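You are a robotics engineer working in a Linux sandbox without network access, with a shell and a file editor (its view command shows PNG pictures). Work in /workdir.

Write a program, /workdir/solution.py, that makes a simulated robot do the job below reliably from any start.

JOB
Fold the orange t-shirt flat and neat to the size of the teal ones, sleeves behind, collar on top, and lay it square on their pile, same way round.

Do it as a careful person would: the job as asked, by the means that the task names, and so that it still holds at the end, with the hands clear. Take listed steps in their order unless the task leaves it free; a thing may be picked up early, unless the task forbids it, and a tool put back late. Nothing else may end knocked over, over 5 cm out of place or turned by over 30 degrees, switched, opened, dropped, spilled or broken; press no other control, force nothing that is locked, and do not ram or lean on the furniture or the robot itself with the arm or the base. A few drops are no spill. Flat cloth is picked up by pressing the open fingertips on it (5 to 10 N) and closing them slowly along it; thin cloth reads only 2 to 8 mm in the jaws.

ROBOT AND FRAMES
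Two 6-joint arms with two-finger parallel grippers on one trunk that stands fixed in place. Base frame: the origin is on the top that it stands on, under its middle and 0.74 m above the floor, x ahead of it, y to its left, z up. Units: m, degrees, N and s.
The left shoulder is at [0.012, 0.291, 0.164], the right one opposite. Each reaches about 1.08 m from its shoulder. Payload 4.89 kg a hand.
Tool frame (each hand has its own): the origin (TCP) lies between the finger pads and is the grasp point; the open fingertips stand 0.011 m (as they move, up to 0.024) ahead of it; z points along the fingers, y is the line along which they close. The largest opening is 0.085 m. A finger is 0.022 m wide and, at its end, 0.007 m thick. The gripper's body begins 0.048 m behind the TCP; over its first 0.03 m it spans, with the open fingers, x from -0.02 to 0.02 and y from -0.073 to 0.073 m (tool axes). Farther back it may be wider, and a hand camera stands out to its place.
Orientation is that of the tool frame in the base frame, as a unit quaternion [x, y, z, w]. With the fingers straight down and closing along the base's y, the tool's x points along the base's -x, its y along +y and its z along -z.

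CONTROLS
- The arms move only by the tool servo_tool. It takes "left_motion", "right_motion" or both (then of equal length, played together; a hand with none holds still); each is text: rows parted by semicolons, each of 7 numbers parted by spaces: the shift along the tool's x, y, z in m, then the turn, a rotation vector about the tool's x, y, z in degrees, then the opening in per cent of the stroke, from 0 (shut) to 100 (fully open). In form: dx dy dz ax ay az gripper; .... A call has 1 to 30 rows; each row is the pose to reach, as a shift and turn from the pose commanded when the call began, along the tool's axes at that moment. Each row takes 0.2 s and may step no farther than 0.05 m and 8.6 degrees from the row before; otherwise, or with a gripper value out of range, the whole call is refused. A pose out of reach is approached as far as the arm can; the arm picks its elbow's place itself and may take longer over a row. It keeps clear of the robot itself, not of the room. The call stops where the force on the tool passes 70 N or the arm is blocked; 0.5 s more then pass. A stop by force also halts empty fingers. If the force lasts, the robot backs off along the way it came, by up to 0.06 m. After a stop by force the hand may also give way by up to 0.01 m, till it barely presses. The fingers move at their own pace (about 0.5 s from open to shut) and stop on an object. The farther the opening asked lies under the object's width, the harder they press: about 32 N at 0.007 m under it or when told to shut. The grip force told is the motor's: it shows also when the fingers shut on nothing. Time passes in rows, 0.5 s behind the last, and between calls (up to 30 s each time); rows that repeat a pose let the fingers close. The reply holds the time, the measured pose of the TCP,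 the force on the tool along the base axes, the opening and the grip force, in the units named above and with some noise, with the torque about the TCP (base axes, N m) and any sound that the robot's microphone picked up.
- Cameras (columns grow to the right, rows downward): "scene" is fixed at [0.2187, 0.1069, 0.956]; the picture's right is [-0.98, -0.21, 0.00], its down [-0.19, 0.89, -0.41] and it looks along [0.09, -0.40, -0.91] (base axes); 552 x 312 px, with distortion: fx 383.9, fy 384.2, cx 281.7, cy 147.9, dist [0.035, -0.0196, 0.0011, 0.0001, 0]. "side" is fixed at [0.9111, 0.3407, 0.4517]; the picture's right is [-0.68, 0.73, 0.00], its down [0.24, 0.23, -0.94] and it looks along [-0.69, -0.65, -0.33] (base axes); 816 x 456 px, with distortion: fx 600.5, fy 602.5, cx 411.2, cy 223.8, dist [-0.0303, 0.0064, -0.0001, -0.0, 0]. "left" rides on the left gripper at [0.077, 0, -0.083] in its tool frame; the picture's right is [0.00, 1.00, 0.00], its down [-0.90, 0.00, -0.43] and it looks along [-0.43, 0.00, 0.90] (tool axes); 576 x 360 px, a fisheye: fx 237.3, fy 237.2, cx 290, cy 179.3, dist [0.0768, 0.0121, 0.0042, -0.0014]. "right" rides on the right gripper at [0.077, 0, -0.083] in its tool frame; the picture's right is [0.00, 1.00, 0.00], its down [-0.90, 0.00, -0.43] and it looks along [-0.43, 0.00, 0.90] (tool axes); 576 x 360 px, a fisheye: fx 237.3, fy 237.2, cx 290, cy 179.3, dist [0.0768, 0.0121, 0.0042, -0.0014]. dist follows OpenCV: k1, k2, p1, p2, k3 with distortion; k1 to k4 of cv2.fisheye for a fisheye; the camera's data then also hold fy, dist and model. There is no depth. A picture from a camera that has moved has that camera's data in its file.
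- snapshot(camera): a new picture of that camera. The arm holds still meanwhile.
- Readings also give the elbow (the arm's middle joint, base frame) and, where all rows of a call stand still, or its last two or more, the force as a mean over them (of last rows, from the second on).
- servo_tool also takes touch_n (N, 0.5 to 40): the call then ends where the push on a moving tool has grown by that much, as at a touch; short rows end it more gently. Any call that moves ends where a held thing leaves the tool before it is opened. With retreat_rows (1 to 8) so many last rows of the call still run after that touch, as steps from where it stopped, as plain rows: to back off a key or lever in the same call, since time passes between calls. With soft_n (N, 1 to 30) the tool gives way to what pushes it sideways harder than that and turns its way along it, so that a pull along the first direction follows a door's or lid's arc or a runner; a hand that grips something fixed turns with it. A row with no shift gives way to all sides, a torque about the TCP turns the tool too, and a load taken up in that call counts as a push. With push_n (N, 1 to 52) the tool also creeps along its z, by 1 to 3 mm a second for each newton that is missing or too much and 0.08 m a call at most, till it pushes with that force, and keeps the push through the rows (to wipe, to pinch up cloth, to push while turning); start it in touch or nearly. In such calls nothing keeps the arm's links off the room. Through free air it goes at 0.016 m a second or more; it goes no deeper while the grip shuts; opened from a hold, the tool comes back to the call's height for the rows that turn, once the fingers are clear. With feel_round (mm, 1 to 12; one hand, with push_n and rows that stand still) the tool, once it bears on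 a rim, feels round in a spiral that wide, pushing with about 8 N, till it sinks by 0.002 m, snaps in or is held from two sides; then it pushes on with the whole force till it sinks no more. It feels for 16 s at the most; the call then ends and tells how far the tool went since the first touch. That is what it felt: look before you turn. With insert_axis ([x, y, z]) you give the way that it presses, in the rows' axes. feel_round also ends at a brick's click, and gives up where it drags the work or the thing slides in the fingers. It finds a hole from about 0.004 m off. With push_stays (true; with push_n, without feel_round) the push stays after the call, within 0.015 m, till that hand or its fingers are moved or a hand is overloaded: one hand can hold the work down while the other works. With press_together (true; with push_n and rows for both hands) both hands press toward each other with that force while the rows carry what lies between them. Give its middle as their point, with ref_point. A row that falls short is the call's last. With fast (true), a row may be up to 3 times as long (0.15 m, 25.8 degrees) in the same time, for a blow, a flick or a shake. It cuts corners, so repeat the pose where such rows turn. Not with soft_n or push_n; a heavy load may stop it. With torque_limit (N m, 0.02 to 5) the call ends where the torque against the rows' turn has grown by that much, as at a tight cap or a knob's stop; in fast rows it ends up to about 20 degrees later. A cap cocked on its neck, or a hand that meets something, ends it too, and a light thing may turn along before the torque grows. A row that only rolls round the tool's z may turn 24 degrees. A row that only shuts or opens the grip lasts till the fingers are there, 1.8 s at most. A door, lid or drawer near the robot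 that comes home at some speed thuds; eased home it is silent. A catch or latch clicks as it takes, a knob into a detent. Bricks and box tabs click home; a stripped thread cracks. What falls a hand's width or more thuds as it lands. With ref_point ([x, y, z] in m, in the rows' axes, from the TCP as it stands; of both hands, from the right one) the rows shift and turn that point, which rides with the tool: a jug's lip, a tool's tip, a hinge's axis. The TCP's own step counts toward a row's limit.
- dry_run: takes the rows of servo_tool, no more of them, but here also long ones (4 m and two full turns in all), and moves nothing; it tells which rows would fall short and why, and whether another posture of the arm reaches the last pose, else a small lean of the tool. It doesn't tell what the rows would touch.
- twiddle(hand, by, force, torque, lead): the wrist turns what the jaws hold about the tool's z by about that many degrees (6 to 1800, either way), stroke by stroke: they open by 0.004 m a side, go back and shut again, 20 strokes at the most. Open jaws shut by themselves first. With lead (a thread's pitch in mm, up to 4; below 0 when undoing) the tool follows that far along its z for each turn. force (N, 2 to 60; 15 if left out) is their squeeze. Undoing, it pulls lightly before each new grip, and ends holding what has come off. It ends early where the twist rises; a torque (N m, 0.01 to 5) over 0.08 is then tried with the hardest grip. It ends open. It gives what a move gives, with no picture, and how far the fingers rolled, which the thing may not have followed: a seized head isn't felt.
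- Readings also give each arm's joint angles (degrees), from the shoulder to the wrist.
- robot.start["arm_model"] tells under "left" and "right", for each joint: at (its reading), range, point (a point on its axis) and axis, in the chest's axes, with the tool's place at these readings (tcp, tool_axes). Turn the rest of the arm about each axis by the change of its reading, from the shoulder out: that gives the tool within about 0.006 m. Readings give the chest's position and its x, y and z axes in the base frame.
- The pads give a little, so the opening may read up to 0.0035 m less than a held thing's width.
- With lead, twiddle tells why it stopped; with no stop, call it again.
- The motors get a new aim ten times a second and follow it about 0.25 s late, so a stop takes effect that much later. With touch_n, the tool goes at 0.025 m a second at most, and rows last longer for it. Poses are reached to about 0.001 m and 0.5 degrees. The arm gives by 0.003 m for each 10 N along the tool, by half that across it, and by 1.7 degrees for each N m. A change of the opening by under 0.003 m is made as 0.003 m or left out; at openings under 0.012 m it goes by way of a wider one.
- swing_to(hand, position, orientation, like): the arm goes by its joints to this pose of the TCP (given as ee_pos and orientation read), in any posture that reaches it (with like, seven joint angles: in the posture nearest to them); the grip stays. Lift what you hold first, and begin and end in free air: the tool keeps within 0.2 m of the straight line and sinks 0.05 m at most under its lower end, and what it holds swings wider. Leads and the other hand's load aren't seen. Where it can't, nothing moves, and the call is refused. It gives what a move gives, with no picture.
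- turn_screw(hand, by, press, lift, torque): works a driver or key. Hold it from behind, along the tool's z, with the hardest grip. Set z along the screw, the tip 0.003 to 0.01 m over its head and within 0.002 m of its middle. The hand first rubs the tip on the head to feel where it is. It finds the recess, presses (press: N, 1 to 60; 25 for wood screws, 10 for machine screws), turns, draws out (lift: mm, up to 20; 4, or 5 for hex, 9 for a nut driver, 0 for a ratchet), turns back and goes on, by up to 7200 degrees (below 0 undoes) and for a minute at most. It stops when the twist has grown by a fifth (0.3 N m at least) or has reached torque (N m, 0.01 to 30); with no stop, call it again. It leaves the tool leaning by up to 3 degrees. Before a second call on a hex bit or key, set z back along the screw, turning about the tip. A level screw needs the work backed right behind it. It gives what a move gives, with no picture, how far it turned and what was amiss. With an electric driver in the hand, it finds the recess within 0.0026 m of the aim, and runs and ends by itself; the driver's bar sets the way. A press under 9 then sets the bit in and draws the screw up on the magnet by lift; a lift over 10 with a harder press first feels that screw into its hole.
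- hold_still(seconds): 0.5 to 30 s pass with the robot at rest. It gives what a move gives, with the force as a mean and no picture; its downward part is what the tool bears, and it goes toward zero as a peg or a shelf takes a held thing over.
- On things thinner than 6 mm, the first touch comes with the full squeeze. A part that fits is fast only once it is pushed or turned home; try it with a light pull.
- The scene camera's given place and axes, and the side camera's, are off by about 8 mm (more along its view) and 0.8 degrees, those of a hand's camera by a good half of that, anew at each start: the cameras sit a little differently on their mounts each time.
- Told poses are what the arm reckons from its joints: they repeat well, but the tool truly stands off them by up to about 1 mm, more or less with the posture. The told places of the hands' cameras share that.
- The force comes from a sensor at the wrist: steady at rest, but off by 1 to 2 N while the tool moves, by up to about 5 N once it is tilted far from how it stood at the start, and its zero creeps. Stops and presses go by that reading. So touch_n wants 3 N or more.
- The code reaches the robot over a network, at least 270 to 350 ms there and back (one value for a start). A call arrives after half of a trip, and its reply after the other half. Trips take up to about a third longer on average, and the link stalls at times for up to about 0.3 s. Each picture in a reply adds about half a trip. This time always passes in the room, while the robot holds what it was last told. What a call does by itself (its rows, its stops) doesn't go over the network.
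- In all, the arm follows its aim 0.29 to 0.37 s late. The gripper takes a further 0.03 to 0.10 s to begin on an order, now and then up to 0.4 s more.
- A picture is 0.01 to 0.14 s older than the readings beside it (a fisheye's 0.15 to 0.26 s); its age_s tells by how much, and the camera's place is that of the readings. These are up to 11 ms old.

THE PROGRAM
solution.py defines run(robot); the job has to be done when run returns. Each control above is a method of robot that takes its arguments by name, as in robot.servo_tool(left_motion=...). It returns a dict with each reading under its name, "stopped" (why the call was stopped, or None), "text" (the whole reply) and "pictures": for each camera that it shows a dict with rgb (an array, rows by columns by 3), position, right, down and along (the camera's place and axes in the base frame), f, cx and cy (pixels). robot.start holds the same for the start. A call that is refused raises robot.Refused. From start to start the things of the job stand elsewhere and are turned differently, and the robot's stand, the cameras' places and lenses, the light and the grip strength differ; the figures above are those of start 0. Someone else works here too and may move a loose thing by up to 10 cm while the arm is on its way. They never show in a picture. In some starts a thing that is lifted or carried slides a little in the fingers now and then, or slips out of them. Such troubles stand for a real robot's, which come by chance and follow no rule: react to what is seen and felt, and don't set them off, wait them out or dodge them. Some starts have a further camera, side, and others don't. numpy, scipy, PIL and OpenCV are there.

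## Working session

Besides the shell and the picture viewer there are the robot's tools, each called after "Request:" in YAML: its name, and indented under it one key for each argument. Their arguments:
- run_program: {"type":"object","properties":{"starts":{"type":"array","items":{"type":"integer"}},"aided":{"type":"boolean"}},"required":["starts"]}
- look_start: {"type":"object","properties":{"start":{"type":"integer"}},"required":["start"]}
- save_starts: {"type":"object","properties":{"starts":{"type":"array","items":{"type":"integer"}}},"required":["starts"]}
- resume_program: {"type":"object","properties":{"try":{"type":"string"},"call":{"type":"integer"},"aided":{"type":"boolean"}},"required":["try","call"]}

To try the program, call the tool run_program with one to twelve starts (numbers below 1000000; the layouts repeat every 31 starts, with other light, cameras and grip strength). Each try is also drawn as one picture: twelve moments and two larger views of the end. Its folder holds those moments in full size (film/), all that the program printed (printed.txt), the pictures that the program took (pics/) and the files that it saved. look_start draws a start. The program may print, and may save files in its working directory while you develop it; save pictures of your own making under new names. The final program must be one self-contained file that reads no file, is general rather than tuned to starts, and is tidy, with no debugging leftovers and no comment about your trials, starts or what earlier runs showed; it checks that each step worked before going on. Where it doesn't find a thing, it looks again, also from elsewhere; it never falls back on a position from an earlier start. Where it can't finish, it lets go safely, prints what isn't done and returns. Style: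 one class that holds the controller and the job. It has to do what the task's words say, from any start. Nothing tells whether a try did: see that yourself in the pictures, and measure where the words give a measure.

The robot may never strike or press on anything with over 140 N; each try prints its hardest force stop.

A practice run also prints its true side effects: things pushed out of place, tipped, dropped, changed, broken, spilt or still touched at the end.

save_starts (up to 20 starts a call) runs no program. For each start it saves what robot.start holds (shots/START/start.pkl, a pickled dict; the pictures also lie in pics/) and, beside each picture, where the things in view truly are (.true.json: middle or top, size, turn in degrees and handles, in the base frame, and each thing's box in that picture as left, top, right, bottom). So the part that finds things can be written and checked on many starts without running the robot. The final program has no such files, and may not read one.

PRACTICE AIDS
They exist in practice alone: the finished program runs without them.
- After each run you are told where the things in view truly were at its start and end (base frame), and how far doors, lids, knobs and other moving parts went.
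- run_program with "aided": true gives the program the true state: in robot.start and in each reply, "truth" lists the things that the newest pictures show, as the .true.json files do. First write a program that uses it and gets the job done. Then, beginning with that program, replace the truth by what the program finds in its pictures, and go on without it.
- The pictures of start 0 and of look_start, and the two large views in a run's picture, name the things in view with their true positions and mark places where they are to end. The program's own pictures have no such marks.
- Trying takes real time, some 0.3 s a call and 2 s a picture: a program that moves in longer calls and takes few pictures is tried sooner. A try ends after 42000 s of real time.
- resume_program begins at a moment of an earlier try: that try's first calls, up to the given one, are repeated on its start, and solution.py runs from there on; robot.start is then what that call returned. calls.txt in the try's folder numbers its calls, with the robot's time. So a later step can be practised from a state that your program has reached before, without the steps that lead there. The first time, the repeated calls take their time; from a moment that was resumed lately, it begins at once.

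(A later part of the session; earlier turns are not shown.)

```bash
cd /workdir && cat dev/lib2.py dev/folds.py dev/e7.py
```

```text
import numpy as np, cv2, time, pickle
from scipy.spatial.transform import Rotation as Rot, Slerp
HANDS=('left','right')
UP=np.array([0,0,1.0])
def unit(v):
    v=np.asarray(v,float); return v/np.linalg.norm(v)
def v3(p,z): return np.array([p[0],p[1],z],float)
def down(cam):
    """fingers down, camera on the side of the direction cam"""
    x=unit([cam[0],cam[1],0]); z=-UP
    return Rot.from_matrix(np.column_stack([x,np.cross(z,x),z]))
def lean(R,towards,deg):
    """fingers swung from down towards the horizontal direction"""
    ax=np.cross(-UP,unit([towards[0],towards[1],0]))
    return Rot.from_rotvec(ax*np.radians(deg))*R
BASE={'left':np.array([0.06,0.42,0.164]),'right':np.array([0.06,-0.42,0.164])}
def skeleton(h,p,R):
    """capsules (a,b,r,name) and joint angles for the usual posture"""
    sg=-1 if h=='left' else 1
    M=R.as_matrix(); x,y,z=M.T
    c=p-0.242*z; b=BASE[h]; d=c-b; r=np.hypot(d[0],d[1])
    if r<0.14: return None
    yaw=np.arctan2(d[1],d[0])-sg*np.arcsin(0.127/r)
    f=np.array([np.cos(yaw),np.sin(yaw),0]); n=sg*np.array([-f[1],f[0],0])
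    w=sg*np.cross(z,n); 
    if np.linalg.norm(w)<0.1: return None
    w=unit(w)
    w2=c-0.1*w; w1=w2-0.127*n
    a,hh=(w1-b)@f,w1[2]-b[2]; D=np.hypot(a,hh)
    if D>0.81 or D<0.12: return None
    ang=np.arctan2(hh,a)+np.arccos((0.425**2+D*D-0.392**2)/(2*0.425*D))
    e=b+0.425*(np.cos(ang)*f+np.sin(ang)*UP)
    caps=[(b-0.164*UP,b-0.0*UP,0.065,'base'),(b,b+0.158*n,0.06,'shoulder'),(b+0.138*n,e+0.138*n,0.05,'upper'),(e+0.02*n,e+0.14*n,0.055,'elbow'),(e,w1,0.04,'fore'),
      (w1-0.02*n,w2,0.04,'w1'),(w2-0.01*w,c+0.01*w,0.04,'w2'),(c-0.02*z,p-0.11*z,0.043,'w3'),(p-0.075*z-0.04*y,p-0.075*z+0.04*y,0.022,'link'),(p-0.05*z,p+0.014*z,0.014,'finger'),(p+0.077*x-0.09*z,p+0.077*x-0.092*z,0.022,'cam')]
    return caps,np.degrees([yaw,np.pi/2-ang,np.arccos(z@n)])
def segd(a,b,c,d):
    t=np.linspace(0,1,25)[:,None]; P=a+t*(b-a); e=d-c
    s=np.clip((P-c)@e/(e@e+1e-12),0,1)[:,None]
    return np.linalg.norm(P-c-s*e,axis=1).min()
MAST=[(np.array([0,0,0.]),np.array([0,0,0.1]),0.05,'mast0'),(np.array([-0.01,0,0.1]),np.array([-0.2,0,0.9]),0.02,'mast')]
def clearance(poses):
    S={h:skeleton(h,*poses[h]) for h in poses}
    if any(v is None for v in S.values()): return -1,'reach'
    out=[]
    for h in S:
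        C=S[h][0]
        for A in C[:3]:
            for B in C[5:]: out.append((segd(A[0],A[1],B[0],B[1])-A[2]-B[2],h+':'+A[3]+'-'+B[3]))
        for A in MAST:
            for B in C[2:]: out.append((segd(A[0],A[1],B[0],B[1])-A[2]-B[2],h+':'+A[3]+'-'+B[3]))
        for B in C[5:9]+C[10:]: out.append((min(B[0][2],B[1][2])-B[2],h+':table-'+B[3]))
    if len(S)==2:
        for A in S['left'][0]:
            for B in S['right'][0]: out.append((segd(A[0],A[1],B[0],B[1])-A[2]-B[2],'L'+A[3]+'-R'+B[3]))
    m=min(out); return round(float(m[0]),3),m[1]
class Base:
    def __init__(s,robot):
        s.r=robot; s.grip={}; s.n=0; s.take(robot.start); s.t0=time.time()
        for h in HANDS: s.grip[h]=100.0 if s.last[h+'_grip_width']>0.08 else (0.0 if s.last[h+'_grip_width']<0.02 else s.last[h+'_grip_width']/0.00085)
    def take(s,rep):
        s.last=rep
        if rep.get('truth'): s.truth=rep['truth']
        return rep
    def pos(s,h): return np.array(s.last[h+'_ee_pos'],float)
    def rot(s,h): return Rot.from_quat(s.last[h+'_orientation'])
    def show(s,tag):
        L=s.last
        print('%-9s t=%.0f r=%.0f'%(tag,L['t'],time.time()-s.t0),*['| %.3f %.3f %.3f Fz=%.0f w=%.1f g=%.0f'%(*L[h+'_ee_pos'],L[h+'_ft_force'][2],1000*L[h+'_grip_width'],L[h+'_grasp_force']) for h in HANDS])
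    def tr(s):
        T=s.shirt_truth(); print('   truth c',T['centre'],'top',T['top_z'],'cor',[c[:2] for c in T['corners']],'own',T['own_corners'],'neck',T['neck']); return T
    def rows(s,h,poses):
        p0,R0=s.pos(h),s.rot(h); out=[]
        for p,R,g in poses:
            d=R0.inv().apply(p-p0); a=np.degrees((R0.inv()*R).as_rotvec())
            out.append('%.5f %.5f %.5f %.3f %.3f %.3f %.1f'%(*d,*a,g))
        return '; '.join(out)
    def play(s,paths,**kw):
        n=len(next(iter(paths.values())))
        k=int(np.ceil(n/30)); size=int(np.ceil(n/k))
        for i in range(0,n,size):
            args={h+'_motion':s.rows(h,p[i:i+size]) for h,p in paths.items()}
            s.take(s.r.servo_tool(**args,**kw))
            for h,p in paths.items(): s.grip[h]=p[i:i+size][-1][2]
            if not kw:
                e=max(np.linalg.norm(s.pos(h)-p[i:i+size][-1][0]) for h,p in paths.items())
                if e>0.006: print('SHORT %.3f'%e,[l for l in s.last['text'].split('\n') if 'short' in l or 'reach' in l])
            if s.last['stopped']: print('STOPPED',s.last['stopped'][:110]); return False
        return True
    def move(s,ways,step=0.04,turn=7.5,**kw):
        """ways: hand -> list of (p,R[,grip]) waypoints, equal counts"""
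        cur={h:(s.pos(h),s.rot(h),s.grip[h]) for h in ways}; paths={h:[] for h in ways}
        for i in range(len(next(iter(ways.values())))):
            nxt={}
            for h in ways:
                w=ways[h][i]; nxt[h]=(np.asarray(w[0],float),w[1] if w[1] is not None else cur[h][1],w[2] if len(w)>2 else cur[h][2])
            n=max(1,*[int(np.ceil(max(np.linalg.norm(nxt[h][0]-cur[h][0])/step,np.degrees((cur[h][1].inv()*nxt[h][1]).magnitude())/turn)-1e-6)) for h in ways])
            for h in ways:
                a,b=cur[h],nxt[h]; rv=(a[1].inv()*b[1]).as_rotvec()
                for j in range(1,n+1):
                    f=j/n; paths[h].append((a[0]+f*(b[0]-a[0]),a[1]*Rot.from_rotvec(rv*f),a[2]+f*(b[2]-a[2])))
            cur=nxt
        full=[clearance({h:(paths[h][i][:2] if h in paths else (s.pos(h),s.rot(h))) for h in HANDS})+(i,) for i in range(len(paths[h]))]
        full=[f for f in full if 'table' not in f[1]]
        if full and min(full)[0]<0.05: print('   clear',min(full),len(paths[h]))
        return s.play(paths,**kw)
    def snap(s,*cams):
        out={}
        for c in cams:
            try: rep=s.r.snapshot(camera=c)
            except s.r.Refused as e: print('refused',e); continue
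            out[c]=rep['pictures'][c]
            if rep.get('truth'): s.truth=rep['truth']
        return out
    def shirt_truth(s):
        return [t for t in s.truth if t['name'].startswith('orange')][0]
    def pinch(s,P,R,opening=45,force=7,rows=8,zfrom=0.036):
        s.move({h:[(v3(P[h],zfrom),R[h],opening)] for h in P})
        s.play({h:[(v3(P[h],zfrom-0.006),R[h],opening)]*3 for h in P},push_n=force); s.show('press')
        s.play({h:[(s.pos(h),R[h],g) for g in np.linspace(opening,0,rows)]+[(s.pos(h),R[h],0)] for h in P},push_n=force); s.show('pinch')
    def pinch2(s,P,R,opening=45,force=7,rows=10,zfrom=0.045,zto=0.015):
        s.move({h:[(v3(P[h],zfrom+0.06),R[h],opening),(v3(P[h],zfrom),R[h],opening)] for h in P})
        for h in P:
            s.move({h:[(v3(P[h],zto),R[h],opening)]},step=0.005,touch_n=4); s.show('touch')
        s.play({h:[(s.pos(h),R[h],opening)]*2+[(s.pos(h),R[h],g) for g in np.linspace(opening,0,rows)]+[(s.pos(h),R[h],0)]*2 for h in P},push_n=force); s.show('pinch')
    def pinch3(s,P,R,opening=45,force=7,rows=6,z=0.029):
        s.move({h:[(v3(P[h],z+0.06),R[h],opening),(v3(P[h],z+0.01),R[h],opening),(v3(P[h],z),R[h],opening)] for h in P},turn=8)
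        s.play({h:[(s.pos(h),R[h],opening)]*4+[(s.pos(h),R[h],g) for g in np.linspace(opening,0,rows+1)[1:]] for h in P},push_n=force); s.show('pinch')
X=np.array([1.0,0,0]); Y=np.array([0,1.0,0])
def side_folds(s):
    T=s.shirt_truth()
    oc=np.array(T['own_corners']); o=(oc[0]+oc[1])/2; u=unit(v3(np.array(T['neck'])-o,0)); v=np.cross(UP,u)
    if v[0]<0: v=-v
    hem,top=('left','right') if u[1]<0 else ('right','left')
    R={hem:down(-u),top:down(u)}
    P={hem:v3(o+0.02*u+0.092*v,0),top:v3(o+0.405*u+0.092*v,0)}
    s.move({h:[(P[h]+UP*0.22,R[h],100)] for h in HANDS},step=0.048,turn=8.3); s.snap('left','right')
    s.pinch3(P,R)
    yc=(P['left'][1]+P['right'][1])/2; half=0.385/2
    X1,tilt=(0.5,45) if u[1]<0 else (0.48,28)
    y={'left':yc+half,'right':yc-half}
    R0={'left':down(Y),'right':down(-Y)}; R1={h:lean(R0[h],-X,tilt) for h in HANDS}
    s.move({h:[(P[h]+0.06*UP-0.015*v,R[h],0),(np.array([X1-0.25,y[h],0.205]),lean(R0[h],-X,28),0),(np.array([X1-0.035,y[h],0.032]),R1[h],0),(np.array([X1-0.015,y[h],0.028]),R1[h],0),(np.array([X1,y[h],0.028]),R1[h],0)] for h in HANDS},step=0.03); s.show('laid')
    s.move({h:[(s.pos(h)+0.005*UP,None,22),(s.pos(h)+0.005*UP,None,22),(s.pos(h)+0.012*UP+0.022*X,None,22),(s.pos(h)+0.06*UP+0.02*X,None,22),(np.array([0.36,y[h],0.22]),R0[h],100)] for h in HANDS},step=0.048,turn=8.3)
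    s.snap('left','right'); T=s.tr()
    oc=np.array(T['own_corners']); neck=np.array(T['neck']); near=min(oc[:2],key=lambda p:p[0]); u=Y*np.sign(u[1])
    P={hem:v3(near+0.0745*X+0.02*u,0),top:v3(neck-0.092*X-0.029*u,0)}
    s.pinch3(P,R0)
    s.move({h:[(v3(P[h],0.06)+0.025*X,R0[h],0),(v3(P[h],0.2)+0.185*X,R0[h],0),(v3(P[h],0.2)+0.17*X,R0[h],0),(v3(P[h],0.034)+0.012*X,R0[h],0),(v3(P[h],0.03)-0.003*X,R0[h],0)] for h in HANDS},step=0.03); s.show('down')
    s.move({h:[(s.pos(h)+0.002*UP,None,22),(s.pos(h)+0.002*UP,None,22),(s.pos(h)+0.004*UP-0.012*X,None,22),(s.pos(h)+0.008*UP-0.024*X,None,22),(s.pos(h)+0.06*UP-0.024*X,None,22),(np.array([0.39,y[h]*0.8+0.2*yc,0.22]),R0[h],100)] for h in HANDS},step=0.048)
    s.snap('left','right','side'); s.tr()
def pile_truth(s):
    t=max([t for t in s.truth if 'teal' in t['name']],key=lambda t:t['centre'][2]); a=np.radians(t['yaw']+90)
    return v3(t['centre'],0),np.array([np.cos(a),np.sin(a),0])
def strip_truth(s):
    T=s.shirt_truth(); c=np.array(T['corners']); neck=np.array(T['neck']); hemy=np.mean(np.array(T['own_corners'])[:2,1])
    xs=np.sort(c[:,0]); return (xs[0]+xs[1])/2,(xs[2]+xs[3])/2,hemy,neck[1]
def pair(c,side,g,splay,towards=None,tilt=None):
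    """left hand at c+g*side, right at c-g*side"""
    out={}
    for h,sg in (('left',1),('right',-1)):
        R=lean(down(sg*side),-sg*side,splay[h])
        if towards is not None: R=lean(R,towards,tilt[h] if isinstance(tilt,dict) else tilt)
        out[h]=(c+sg*g*side,R)
    return out
def ways(seq,grip=0): return {h:[(*p[h],grip) for p in seq] for h in HANDS}
def rotz(v,deg): return Rot.from_euler('z',deg,degrees=True).apply(v)
def end_look(s,pc,out,side):
    near='left' if pc[1]>0 else 'right'; far='right' if near=='left' else 'left'; sg=np.sign(pc[1])
    s.move({near:[(v3(pc,0.25)+0.1*X+0.08*sg*Y,lean(down(sg*Y),-X,15),100)],far:[(v3(pc,0.2)+0.08*X-0.17*sg*Y,down(-sg*Y),100)]},step=0.048,turn=8.3)
    s.snap('left','right','side','scene'); s.tr(); print('   pile',pc,out)
def run(robot):
    s=Base(robot); side_folds(s)
    x0,x1,hy,ny=strip_truth(s); pc,pu=pile_truth(s); out=pu if pu[0]>0 else -pu; side=np.cross(UP,out)
    ang=np.degrees(np.arctan2(side[1],side[0]))-180
    if ny<hy:
        g=0.052; c=np.array([(x0+x1)/2,(hy+ny)/2-0.003,0]); sp={'left':13,'right':15}; sp2={'left':3,'right':20}
        p=pair(c,-X,g,sp)
        s.move({'left':[(p['left'][0]+0.13*UP+0.1*Y-0.02*X,p['left'][1],55)],'right':[(p['right'][0]+0.13*UP-0.08*Y+0.02*X,p['right'][1],55)]},step=0.048,turn=8.3)
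        s.pinch3({h:p[h][0] for h in HANDS},{h:p[h][1] for h in HANDS},opening=55,force=9,rows=7,z=0.036)
        s.move(ways([pair(v3(c,0.3),-X,g,sp)]),step=0.03); s.show('up'); s.snap('left','right','side'); s.tr()
        mid=v3(pc,0.3)+0.03*X-0.1*Y
        s.move(ways([pair((v3(c,0.3)+mid)/2,rotz(-X,ang/2),g,sp2),pair(mid,side,g,sp2,-out,20),pair(v3(pc,0.3)-0.115*out,side,g,sp2,-out,40)]),step=0.035); s.show('start'); s.snap('side'); s.tr()
        s.move(ways([pair(v3(pc,0.265)-0.11*out,side,g,sp2,-out,40),pair(v3(pc,0.088)+0.085*out,side,g,sp2,-out,45),pair(v3(pc,0.08)+0.11*out,side,g,sp2,-out,45)]),step=0.03); s.show('laid'); s.snap('left','right'); s.tr()
    else:
        g=0.068; c=np.array([(x0+x1)/2,ny-0.008,0]); sp={'left':3,'right':17}; sp2={'left':15,'right':2}
        p=pair(c,-X,g,sp)
        s.move({'left':[(p['left'][0]+0.13*UP+0.0*Y,p['left'][1],45)],'right':[(p['right'][0]+0.13*UP-0.2*Y+0.02*X,p['right'][1],45)]},step=0.048,turn=8.3)
        s.pinch3({h:p[h][0] for h in HANDS},{h:p[h][1] for h in HANDS},opening=45,force=8,rows=6,z=0.034); s.snap('left','right')
        c2=v3(c,0.5)-0.35*Y
        s.move(ways([pair(v3(c,0.08)-0.02*Y,-X,g,sp),pair(c2,-X,g,sp)]),step=0.04); s.show('up'); s.snap('left','right','side'); s.tr()
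        st=v3(pc,0.51)+0.13*out
        s.move(ways([pair((c2+st)/2,rotz(-X,ang/2),g,sp2),pair(st,side,g,sp2,-out,10),pair(st-0.035*UP,side,g,sp2,-out,10),pair(v3(pc,0.29)-0.09*out,side,g,sp2,-out,40)]),step=0.035); s.show('turn'); s.snap('side','left'); s.tr()
        s.move(ways([pair(v3(pc,0.25)-0.08*out,side,g,sp2,-out,40),pair(v3(pc,0.09)+0.085*out,side,g,sp2,-out,40),pair(v3(pc,0.082)+0.11*out,side,g,sp2,-out,40)]),step=0.03); s.show('laid'); s.snap('left','right'); s.tr()
    s.move({h:[(s.pos(h)+0.005*UP,None,28),(s.pos(h)+0.005*UP,None,28),(s.pos(h)+0.012*UP+0.025*out,None,28),(s.pos(h)+0.07*UP+0.025*out,None,28)] for h in HANDS},step=0.03)
    end_look(s,pc,out,side)
```

```bash
cd /workdir && cat dev/mock.py dev/cam.py dev/sheet.py dev/orth.py; ls runs; nproc
```

```text
import pickle,json,sys,numpy as np,importlib.util
from scipy.spatial.transform import Rotation as Rot
class Mock:
    class Refused(Exception): pass
    def __init__(s,n):
        s.start=pickle.load(open(f'shots/{n}/start.pkl','rb')); th={}
        for c in ('scene','left','right','side'):
            for t in json.load(open(f'shots/{n}/pics/000_{c}.true.json'))['things']: th[t['name']+str(t['centre'])]=t
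        s.start['truth']=list(th.values()); s.st=dict(s.start); s.calls=0
    def servo_tool(s,**kw):
        s.calls+=1
        for h in ('left','right'):
            if h+'_motion' in kw:
                rows=np.array([[float(x) for x in r.split()] for r in kw[h+'_motion'].split(';')]); assert len(rows)<=30
                prev=np.zeros(7)
                for r in rows:
                    assert np.linalg.norm(r[:3]-prev[:3])<=0.05,r; assert np.degrees((Rot.from_rotvec(prev[3:6],degrees=True).inv()*Rot.from_rotvec(r[3:6],degrees=True)).magnitude())<=8.6; prev=r
                R=Rot.from_quat(s.st[h+'_orientation']); s.st[h+'_ee_pos']=list(np.array(s.st[h+'_ee_pos'])+R.apply(r[:3])); s.st[h+'_orientation']=list((R*Rot.from_rotvec(r[3:6],degrees=True)).as_quat()); s.st[h+'_grip_width']=max(r[6]*0.00085,0.0032)
        s.st['t']+=0.2*len(rows)+0.9
        return dict(s.st)
    def snapshot(s,camera): return s.start
if __name__=='__main__':
    src=open('solution.py').read()
    for n in sys.argv[1:]:
        m=Mock(int(n)); G={}; exec(src,G)
        G['Base'].tr=lambda s:s.shirt_truth(); G['Base'].show=lambda s,t:print('  ',t,end='')
        T=[t for t in m.start['truth'] if 'orange' in t['name']][0]; sg=np.sign(T['neck'][1]-T['centre'][1]); cy=T['centre'][1]
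        def sf(s):
            s.move({h:[(np.array([0.39,cy+k*0.154,0.22]),G['down']([0,k]),100)] for h,k in (('left',1),('right',-1))})
        G['side_folds']=sf; G['strip_truth']=lambda s:((0.31,0.49) if sg<0 else (0.295,0.475))+(cy-sg*0.225,cy+sg*0.21)
        print('START',n); G['run'](m)
import numpy as np, cv2, json, pickle, glob
def project(pic, P):
    P=np.asarray(P,float); d=P-np.asarray(pic['position'])
    x,y,z=d@np.asarray(pic['right']),d@np.asarray(pic['down']),d@np.asarray(pic['along'])
    k=np.asarray(pic['dist'])
    if pic['model']=='fisheye':
        r=np.hypot(x,y)+1e-12; t=np.arctan2(r,z); t2=t*t
        s=t*(1+t2*(k[0]+t2*(k[1]+t2*(k[2]+t2*k[3]))))/r
        a,b=x*s,y*s; ok=t<1.15
    else:
        zz=np.maximum(z,1e-3); a,b=x/zz,y/zz; r2=a*a+b*b
        s=1+r2*(k[0]+r2*(k[1]+r2*k[4]))
        a,b=a*s+2*k[2]*a*b+k[3]*(r2+2*a*a), b*s+k[2]*(r2+2*b*b)+2*k[3]*a*b
        ok=(z>0.01)&(r2<1.2)
    u=pic['f']*a+pic['cx']; v=pic['fy']*b+pic['cy']
    return np.where(ok,u,-1e4),np.where(ok,v,-1e4)
def ortho(pic,z=0.003,x0=-0.3,x1=0.8,y0=-0.8,y1=0.8,res=0.002):
    xs=np.arange(x1,x0,-res); ys=np.arange(y1,y0,-res)
    X,Y=np.meshgrid(xs,ys,indexing='ij')
    u,v=project(pic,np.dstack([X,Y,np.full_like(X,z)]))
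    return cv2.remap(pic['rgb'],u.astype(np.float32),v.astype(np.float32),cv2.INTER_LINEAR)
def load(png):
    p=json.load(open(png[:-4]+'.json')); p['rgb']=cv2.imread(png)[...,::-1].copy(); return p
def grid(im,x1=0.8,y1=0.8,res=0.002,step=0.1):
    im=im.copy()
    for x in np.arange(-1,1,step):
        r=int(round((x1-x)/res))
        if 0<=r<im.shape[0]: im[r]=im[r]*0.6+np.array([255,255,255])*0.4*(1 if abs(x)>1e-6 else 0); cv2.putText(im,'%.1f'%x,(0,r-2),0,0.35,(255,255,0),1)
    for y in np.arange(-1,1,step):
        c=int(round((y1-y)/res))
        if 0<=c<im.shape[1]: im[:,c]=im[:,c]*0.6+np.array([255,255,255])*0.4*(1 if abs(y)>1e-6 else 0); cv2.putText(im,'%.1f'%y,(c+2,10),0,0.35,(255,255,0),1)
    return im
import sys,cv2,numpy as np,glob
# usage: sheet.py rundir cols width pattern...
d=sys.argv[1]; cols=int(sys.argv[2]); W=int(sys.argv[3]); fs=[]
for p in sys.argv[4:]: fs+=sorted(glob.glob(f'{d}/pics/{p}.png'))
ims=[]
for f in fs:
    im=cv2.imread(f); im=cv2.resize(im,(W,int(W*0.6)),interpolation=cv2.INTER_AREA if W<im.shape[1] else cv2.INTER_CUBIC); cv2.putText(im,f.split('/')[-1][:-4],(5,18),0,0.6,(255,255,0),2); ims.append(im)
while len(ims)%cols: ims.append(ims[0]*0)
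cv2.imwrite('dev/a.png',np.vstack([np.hstack(ims[i:i+cols]) for i in range(0,len(ims),cols)]))
import sys; sys.path.insert(0,'dev')
from cam import *
# usage: orth.py rundir x0 x1 y0 y1 z res cols names...
d=sys.argv[1]; x0,x1,y0,y1,z,res=map(float,sys.argv[2:8]); cols=int(sys.argv[8]); ims=[]
for n in sys.argv[9:]:
  for f in sorted(glob.glob(f'{d}/pics/{n}.png')):
    im=ortho(load(f),z=z,x0=x0,x1=x1,y0=y0,y1=y1,res=res)
    for x in np.arange(-1,1,0.05):
        r=int(round((x1-x)/res))
        if 0<=r<im.shape[0]: im[r,::6]=(255,255,255); cv2.putText(im,'%.2f'%x,(0,r-2),0,0.35,(0,0,255),1)
    for y in np.arange(-1,1,0.05):
        c=int(round((y1-y)/res))
        if 0<=c<im.shape[1]: im[::6,c]=(255,255,255); cv2.putText(im,'%.2f'%y,(c+2,10),0,0.35,(0,0,255),1)
    cv2.putText(im,f.split('/')[-1][:-4],(30,30),0,0.6,(0,255,255),2); ims.append(im)
while len(ims)%cols: ims.append(ims[0]*0)
cv2.imwrite('dev/a.png',np.vstack([np.hstack(ims[i:i+cols]) for i in range(0,len(ims),cols)])[...,::-1])
002_start6
003_start5
004_start5
005_start5
006_start5
007_start5
008_start17
008_start6
2
```

```bash
cd /workdir && cat dev/lib2.py dev/folds.py dev/e7.py > solution.py && python dev/mock.py 17 8 6 4 2>&1 | cut -c1-200
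```

```text
START 17
   clear (0.044, 'Lw2-Rw2', 2) 6
   pinch   clear (0.044, 'Lw2-Rw2', 0) 9
   up   clear (0.046, 'Lw2-Rw2', 0) 22
   start   laid   pile [0.307 0.355 0.   ] [ 0.93358043 -0.35836795 -0.        ]
START 8
   clear (0.046, 'Lw2-Rw2', 2) 6
   pinch   clear (0.046, 'Lw2-Rw2', 0) 9
   up   clear (0.047, 'Lw2-Rw2', 0) 20
   start   clear (0.044, 'Lshoulder-Rfinger', 1) 12
   laid   pile [0.283 0.284 0.   ] [ 0.99939083 -0.0348995  -0.        ]
START 6
   pinch   clear (0.044, 'Lw2-Rw2', 15) 16
   up   clear (0.042, 'Lw2-Rw2', 0) 22
   turn   clear (0.034, 'Lfinger-Rshoulder', 1) 11
   laid   pile [ 0.282 -0.329  0.   ] [0.96592583 0.25881905 0.        ]
START 4
   pinch   clear (0.04, 'Lw2-Rw2', 15) 16
   up   clear (-1, 'reach', 10) 26
   turn   clear (-1, 'reach', 9) 11
   laid   clear (-1, 'reach', 0) 5
   clear (-1, 'reach', 0) 6
   pile [ 0.309 -0.362  0.   ] [ 0.93969262 -0.34202014  0.        ]
```

Request:
run_program:
  starts: [17,8,6]
  aided: true

```text
start 17: the program ran to its end; ended at 84 s after 34 calls; force stops 0; side effects: none; picture: runs/009_start17/film.png
truly, at the start (base frame, m): orange t-shirt middle [0.236, -0.086, 0.002], its own corners (two of the hem, then the upper outer ends) [[0.439, 0.114, 0.002], [0.111, 0.17, 0.002], [-0.032, -0.157, 0.003], [0.465, -0.241, 0.003]], the middle of its top edge [0.202, -0.286, 0.002], 100% lying open; folded teal t-shirt middle [0.307, 0.355, 0.031], turned 69.0 degrees; folded teal t-shirt middle [0.312, 0.359, 0.01], turned 67.0 degrees
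truly, at the end (base frame, m): orange t-shirt middle [0.315, 0.359, 0.054], its own corners (two of the hem, then the upper outer ends) [[0.204, 0.365, 0.049], [0.235, 0.444, 0.046], [0.255, 0.361, 0.065], [0.27, 0.377, 0.049]], the middle of its top edge [0.215, 0.395, 0.048], 29% lying open; folded teal t-shirt middle [0.307, 0.355, 0.031], turned 69.0 degrees; folded teal t-shirt middle [0.312, 0.359, 0.01], turned 67.0 degrees
pinch     t=16 r=153 | 0.362 0.106 0.026 Fz=4 w=4.8 g=4 | 0.297 -0.273 0.026 Fz=7 w=3.2 g=31
laid      t=21 r=240 | 0.500 0.110 0.025 Fz=1 w=3.2 g=31 | 0.500 -0.276 0.026 Fz=1 w=3.2 g=31
   truth c [0.375, -0.103, 0.004] top 0.019 cor [[0.242, 0.129], [0.155, -0.218], [0.496, -0.292], [0.498, 0.126]] own [[0.431, 0.128, 0.002], [0.242, 0.129, 0.002], [0.155, -0.218, 0.002], [0.356, -0.212, 0.007]] neck [0.408, -0.303, 0.002]
pinch     t=37 r=419 | 0.317 0.110 0.027 Fz=5 w=4.8 g=4 | 0.316 -0.275 0.027 Fz=2 w=4.8 g=4
down      t=42 r=505 | 0.313 0.109 0.028 Fz=4 w=3.2 g=31 | 0.314 -0.274 0.028 Fz=3 w=4.4 g=3
   truth c [0.381, -0.104, 0.007] top 0.025 cor [[0.291, 0.122], [0.293, -0.288], [0.469, -0.295], [0.478, 0.125]] own [[0.408, 0.128, 0.002], [0.356, 0.123, 0.001], [0.43, -0.22, 0.005], [0.317, -0.216, 0.001]] neck [0.379, -0.301, 0.002]
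   clear (0.044, 'Lw2-Rw2', 2) 6
pinch     t=61 r=698 | 0.334 -0.091 0.029 Fz=9 w=6.8 g=11 | 0.433 -0.090 0.030 Fz=8 w=7.6 g=12
   clear (0.041, 'Lw2-Rw2', 0) 10
up        t=64 r=756 | 0.331 -0.090 0.296 Fz=-0 w=6.4 g=11 | 0.434 -0.092 0.297 Fz=-1 w=7.6 g=11
   truth c [0.383, -0.092, 0.186] top 0.295 cor [[0.308, -0.04], [0.295, -0.137], [0.472, -0.128], [0.468, -0.06]] own [[0.414, -0.085, 0.072], [0.345, -0.081, 0.077], [0.412, -0.111, 0.14], [0.378, -0.067, 0.133]] neck [0.384, -0.114, 0.08]
   clear (0.046, 'Lw2-Rw2', 0) 22
start     t=71 r=882 | 0.216 0.444 0.302 Fz=-0 w=6.4 g=10 | 0.181 0.347 0.300 Fz=-0 w=7.2 g=11
   truth c [0.186, 0.408, 0.198] top 0.3 cor [[0.147, 0.325], [0.232, 0.337], [0.227, 0.478], [0.177, 0.521]] own [[0.18, 0.384, 0.083], [0.192, 0.448, 0.085], [0.166, 0.386, 0.146], [0.203, 0.4, 0.144]] neck [0.168, 0.415, 0.095]
laid      t=75 r=951 | 0.427 0.365 0.077 Fz=-0 w=6.4 g=10 | 0.391 0.269 0.079 Fz=0 w=7.2 g=10
   truth c [0.316, 0.359, 0.055] top 0.076 cor [[0.189, 0.309], [0.368, 0.239], [0.438, 0.397], [0.275, 0.493]] own [[0.204, 0.365, 0.05], [0.235, 0.444, 0.047], [0.256, 0.361, 0.065], [0.271, 0.377, 0.05]] neck [0.215, 0.395, 0.048]
   truth c [0.315, 0.359, 0.054] top 0.073 cor [[0.189, 0.309], [0.371, 0.239], [0.439, 0.397], [0.275, 0.494]] own [[0.204, 0.365, 0.049], [0.235, 0.444, 0.046], [0.255, 0.361, 0.065], [0.27, 0.377, 0.049]] neck [0.215, 0.395, 0.048]
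   pile [0.307 0.355 0.   ] [ 0.93358043 -0.35836795 -0.        ]

start 8: the program ran to its end; ended at 79 s after 34 calls; force stops 0; side effects: none; picture: runs/009_start8/film.png
truly, at the start (base frame, m): orange t-shirt middle [0.272, -0.075, 0.002], its own corners (two of the hem, then the upper outer ends) [[0.444, 0.152, 0.002], [0.111, 0.161, 0.002], [0.017, -0.183, 0.003], [0.521, -0.196, 0.003]], the middle of its top edge [0.267, -0.278, 0.002], 100% lying open; folded teal t-shirt middle [0.283, 0.284, 0.031], turned 88.0 degrees; folded teal t-shirt middle [0.285, 0.295, 0.01], turned 86.0 degrees
truly, at the end (base frame, m): orange t-shirt middle [0.29, 0.289, 0.054], its own corners (two of the hem, then the upper outer ends) [[0.195, 0.26, 0.044], [0.19, 0.348, 0.051], [0.222, 0.288, 0.061], [0.242, 0.3, 0.056]], the middle of its top edge [0.186, 0.285, 0.051], 29% lying open; folded teal t-shirt middle [0.283, 0.284, 0.031], turned 88.0 degrees; folded teal t-shirt middle [0.285, 0.295, 0.01], turned 86.0 degrees
pinch     t=13 r=101 | 0.368 0.134 0.027 Fz=5 w=3.1 g=42 | 0.360 -0.250 0.026 Fz=6 w=3.1 g=42
laid      t=18 r=188 | 0.499 0.135 0.025 Fz=-3 w=3.1 g=42 | 0.499 -0.251 0.025 Fz=-1 w=3.1 g=42
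   truth c [0.375, -0.078, 0.004] top 0.018 cor [[0.243, 0.154], [0.156, -0.193], [0.497, -0.268], [0.498, 0.149]] own [[0.431, 0.153, 0.002], [0.243, 0.154, 0.002], [0.156, -0.193, 0.003], [0.355, -0.187, 0.007]] neck [0.408, -0.278, 0.002]
pinch     t=34 r=370 | 0.318 0.133 0.027 Fz=7 w=5.2 g=5 | 0.317 -0.250 0.027 Fz=4 w=3.1 g=42
down      t=39 r=455 | 0.314 0.134 0.029 Fz=5 w=3.1 g=42 | 0.313 -0.249 0.029 Fz=4 w=3.1 g=42
   truth c [0.38, -0.08, 0.007] top 0.024 cor [[0.291, 0.147], [0.293, -0.263], [0.469, -0.271], [0.477, 0.147]] own [[0.409, 0.152, 0.002], [0.356, 0.148, 0.001], [0.412, -0.194, 0.005], [0.317, -0.191, 0.001]] neck [0.38, -0.277, 0.002]
   clear (0.047, 'Lw2-Rw2', 2) 6
pinch     t=58 r=668 | 0.333 -0.067 0.030 Fz=8 w=7.3 g=11 | 0.432 -0.066 0.030 Fz=9 w=8.1 g=9
   clear (0.043, 'Lw2-Rw2', 0) 10
up        t=61 r=723 | 0.331 -0.068 0.296 Fz=0 w=6.8 g=10 | 0.434 -0.066 0.296 Fz=-2 w=7.5 g=9
   truth c [0.381, -0.066, 0.183] top 0.294 cor [[0.279, -0.107], [0.473, -0.101], [0.469, -0.039], [0.301, -0.012]] own [[0.417, -0.071, 0.072], [0.332, -0.045, 0.068], [0.384, -0.073, 0.128], [0.37, -0.041, 0.133]] neck [0.384, -0.093, 0.079]
   clear (0.046, 'Lw2-Rw2', 0) 20
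start     t=68 r=842 | 0.169 0.339 0.301 Fz=-4 w=6.0 g=7 | 0.165 0.235 0.299 Fz=-2 w=7.5 g=9
   truth c [0.166, 0.291, 0.196] top 0.296 cor [[0.135, 0.387], [0.128, 0.206], [0.225, 0.247], [0.206, 0.368]] own [[0.195, 0.26, 0.088], [0.182, 0.335, 0.076], [0.192, 0.286, 0.138], [0.197, 0.293, 0.152]] neck [0.19, 0.285, 0.101]
   clear (0.044, 'Lshoulder-Rfinger', 1) 12
laid      t=72 r=925 | 0.394 0.333 0.079 Fz=-3 w=6.0 g=7 | 0.392 0.229 0.081 Fz=-1 w=7.5 g=8
   truth c [0.29, 0.289, 0.055] top 0.078 cor [[0.207, 0.406], [0.187, 0.198], [0.38, 0.193], [0.392, 0.365]] own [[0.195, 0.26, 0.044], [0.19, 0.348, 0.052], [0.222, 0.288, 0.061], [0.242, 0.3, 0.056]] neck [0.186, 0.285, 0.051]
   truth c [0.29, 0.289, 0.054] top 0.075 cor [[0.207, 0.405], [0.187, 0.198], [0.384, 0.194], [0.39, 0.369]] own [[0.195, 0.26, 0.044], [0.19, 0.348, 0.051], [0.222, 0.288, 0.061], [0.242, 0.3, 0.056]] neck [0.186, 0.285, 0.051]
   pile [0.283 0.284 0.   ] [ 0.99939083 -0.0348995  -0.        ]

start 6: the program ran to its end; ended at 79 s after 37 calls; force stops 0; side effects: none; picture: runs/009_start6/film.png
truly, at the start (base frame, m): orange t-shirt middle [0.23, 0.081, 0.002], its own corners (two of the hem, then the upper outer ends) [[0.077, -0.16, 0.002], [0.409, -0.14, 0.002], [0.475, 0.21, 0.003], [-0.029, 0.181, 0.003]], the middle of its top edge [0.218, 0.284, 0.002], 100% lying open; folded teal t-shirt middle [0.282, -0.329, 0.031], turned -75.0 degrees; folded teal t-shirt middle [0.284, -0.331, 0.01], turned -78.0 degrees
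truly, at the end (base frame, m): orange t-shirt middle [0.303, -0.321, 0.046], its own corners (two of the hem, then the upper outer ends) [[0.374, -0.235, 0.031], [0.354, -0.389, 0.043], [0.281, -0.431, 0.042], [0.204, -0.221, 0.001]], the middle of its top edge [0.372, -0.317, 0.059], 34% lying open; folded teal t-shirt middle [0.282, -0.329, 0.031], turned -75.0 degrees; folded teal t-shirt middle [0.284, -0.331, 0.01], turned -78.0 degrees
pinch     t=11 r=62 | 0.311 0.260 0.026 Fz=3 w=3.2 g=38 | 0.334 -0.123 0.026 Fz=5 w=3.2 g=38
laid      t=16 r=148 | 0.480 0.260 0.026 Fz=2 w=3.2 g=38 | 0.479 -0.125 0.026 Fz=3 w=3.2 g=38
   truth c [0.359, 0.085, 0.004] top 0.017 cor [[0.483, -0.141], [0.481, 0.273], [0.138, 0.196], [0.23, -0.149]] own [[0.23, -0.149, 0.011], [0.417, -0.143, 0.001], [0.342, 0.195, 0.007], [0.138, 0.196, 0.003]] neck [0.383, 0.284, 0.002]
pinch     t=32 r=300 | 0.292 0.256 0.027 Fz=2 w=3.6 g=38 | 0.304 -0.129 0.026 Fz=2 w=3.2 g=38
down      t=37 r=386 | 0.288 0.255 0.028 Fz=3 w=3.6 g=38 | 0.302 -0.130 0.029 Fz=5 w=3.2 g=38
   truth c [0.37, 0.085, 0.007] top 0.023 cor [[0.459, -0.142], [0.461, 0.275], [0.274, 0.273], [0.282, -0.141]] own [[0.343, -0.144, 0.002], [0.404, -0.142, 0.001], [0.321, 0.198, 0.001], [0.399, 0.205, 0.005]] neck [0.364, 0.283, 0.002]
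pinch     t=54 r=532 | 0.302 0.274 0.027 Fz=8 w=2.0 g=37 | 0.435 0.276 0.029 Fz=8 w=3.2 g=31
   clear (0.044, 'Lw2-Rw2', 15) 16
SHORT 0.006 []
up        t=60 r=660 | 0.304 -0.077 0.495 Fz=-1 w=2.0 g=38 | 0.437 -0.074 0.498 Fz=0 w=2.9 g=30
   truth c [0.366, -0.078, 0.287] top 0.482 cor [[0.504, -0.052], [0.262, -0.013], [0.283, -0.115], [0.466, -0.116]] own [[0.264, -0.088, 0.062], [0.43, -0.134, 0.064], [0.416, -0.039, 0.313], [0.262, -0.013, 0.323]] neck [0.367, -0.063, 0.463]
   clear (0.039, 'Lw2-Rw2', 0) 22
turn      t=67 r=841 | 0.177 -0.286 0.290 Fz=1 w=2.0 g=37 | 0.212 -0.416 0.289 Fz=2 w=2.9 g=30
   truth c [0.255, -0.335, 0.124] top 0.28 cor [[0.414, -0.36], [0.342, -0.198], [0.149, -0.277], [0.242, -0.488]] own [[0.367, -0.233, 0.035], [0.35, -0.389, 0.043], [0.273, -0.412, 0.117], [0.203, -0.214, 0.12]] neck [0.188, -0.361, 0.261]
   clear (0.034, 'Lfinger-Rshoulder', 1) 11
laid      t=71 r=933 | 0.371 -0.236 0.082 Fz=2 w=2.0 g=38 | 0.406 -0.367 0.083 Fz=2 w=2.9 g=30
   truth c [0.303, -0.321, 0.047] top 0.082 cor [[0.408, -0.382], [0.363, -0.201], [0.189, -0.189], [0.264, -0.479]] own [[0.373, -0.233, 0.033], [0.354, -0.389, 0.043], [0.282, -0.431, 0.043], [0.203, -0.221, 0.001]] neck [0.366, -0.317, 0.056]
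   truth c [0.303, -0.321, 0.046] top 0.08 cor [[0.408, -0.383], [0.367, -0.202], [0.192, -0.184], [0.26, -0.476]] own [[0.374, -0.235, 0.031], [0.354, -0.389, 0.043], [0.281, -0.431, 0.042], [0.204, -0.221, 0.001]] neck [0.372, -0.317, 0.059]
   pile [ 0.282 -0.329  0.   ] [0.96592583 0.25881905 0.        ]
```

View /workdir/runs/009_start17/film.png

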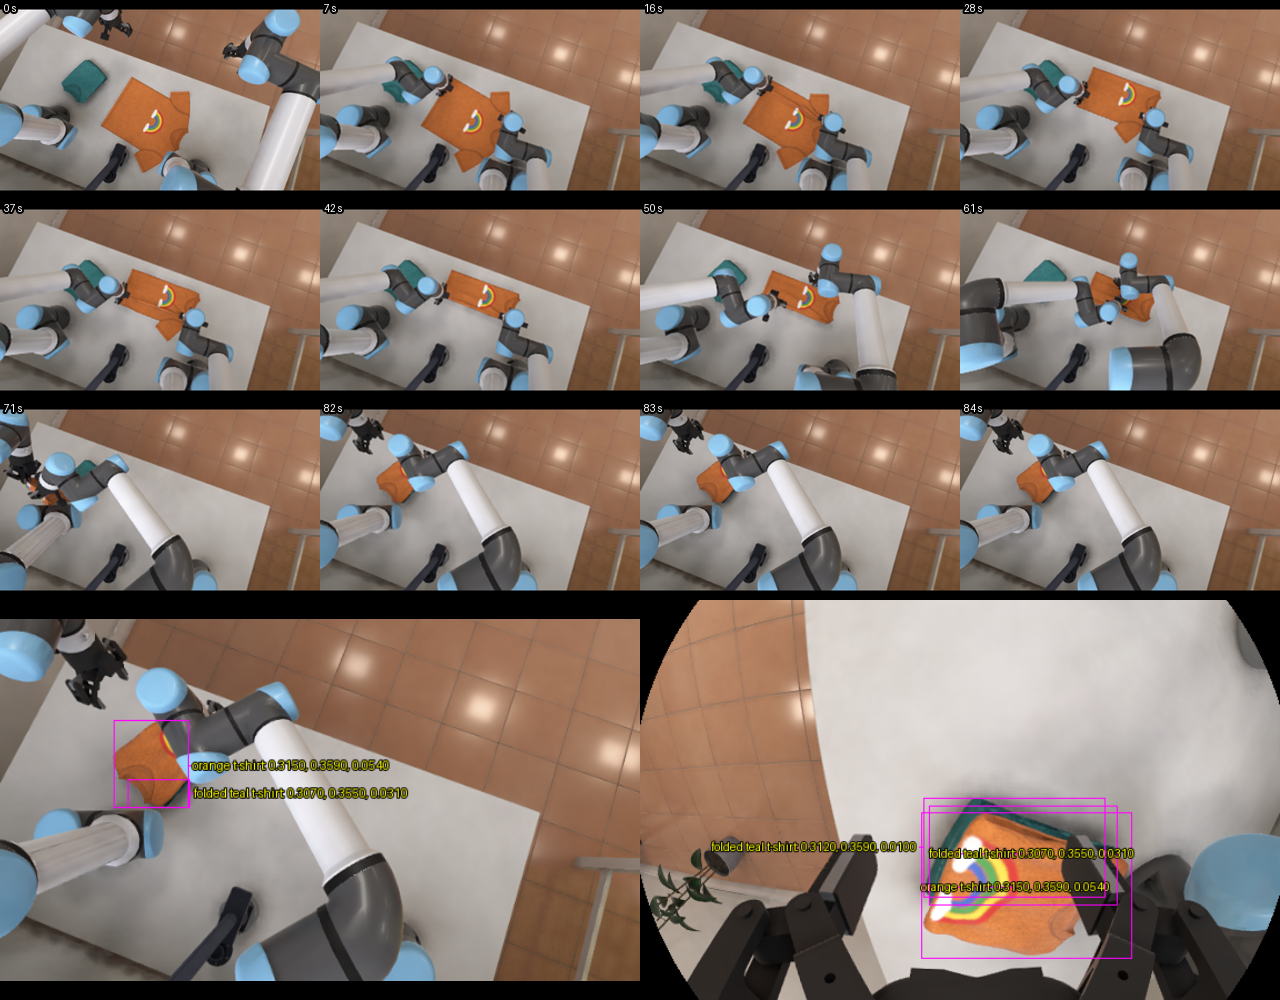

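```bash
cd /workdir && ls runs/009_start17/pics runs/009_start8/pics runs/009_start6/pics | grep png | tr '\n' ' '; ls runs/009_start17 runs/009_start17/film
```

```text
000_left.png 000_right.png 000_scene.png 000_side.png 002_left.png 003_right.png 011_left.png 012_right.png 020_left.png 021_right.png 022_side.png 029_left.png 030_right.png 031_side.png 034_side.png 036_left.png 037_right.png 041_left.png 043_right.png 044_side.png 045_scene.png 000_left.png 000_right.png 000_scene.png 000_side.png 002_left.png 003_right.png 010_left.png 011_right.png 019_left.png 020_right.png 021_side.png 028_left.png 029_right.png 032_left.png 033_right.png 034_side.png 037_side.png 038_left.png 040_left.png 041_right.png 045_left.png 046_right.png 048_side.png 049_scene.png 000_left.png 000_right.png 000_scene.png 000_side.png 002_left.png 003_right.png 011_left.png 012_right.png 020_left.png 021_right.png 022_side.png 029_left.png 030_right.png 031_side.png 034_side.png 036_left.png 037_right.png 041_left.png 042_right.png 043_side.png 044_scene.png runs/009_start17:
calls.txt
film
film.png
pics
printed.txt
solution.py

runs/009_start17/film:
00_0s.png
01_7s.png
02_16s.png
03_28s.png
04_37s.png
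05_42s.png
06_50s.png
07_61s.png
08_71s.png
09_82s.png
10_83s.png
11_84s.png
```

```bash
cd /workdir && python dev/sheet.py runs/009_start17 3 500 022_side 031_side 034_side 029_left 030_right 044_side 036_left 041_left 043_right && cp dev/a.png dev/b.png && python dev/sheet.py runs/009_start8 3 500 022_side 031_side 034_side 029_left 030_right 043_side 036_left 041_left 042_right
```

```text
(no output)
```

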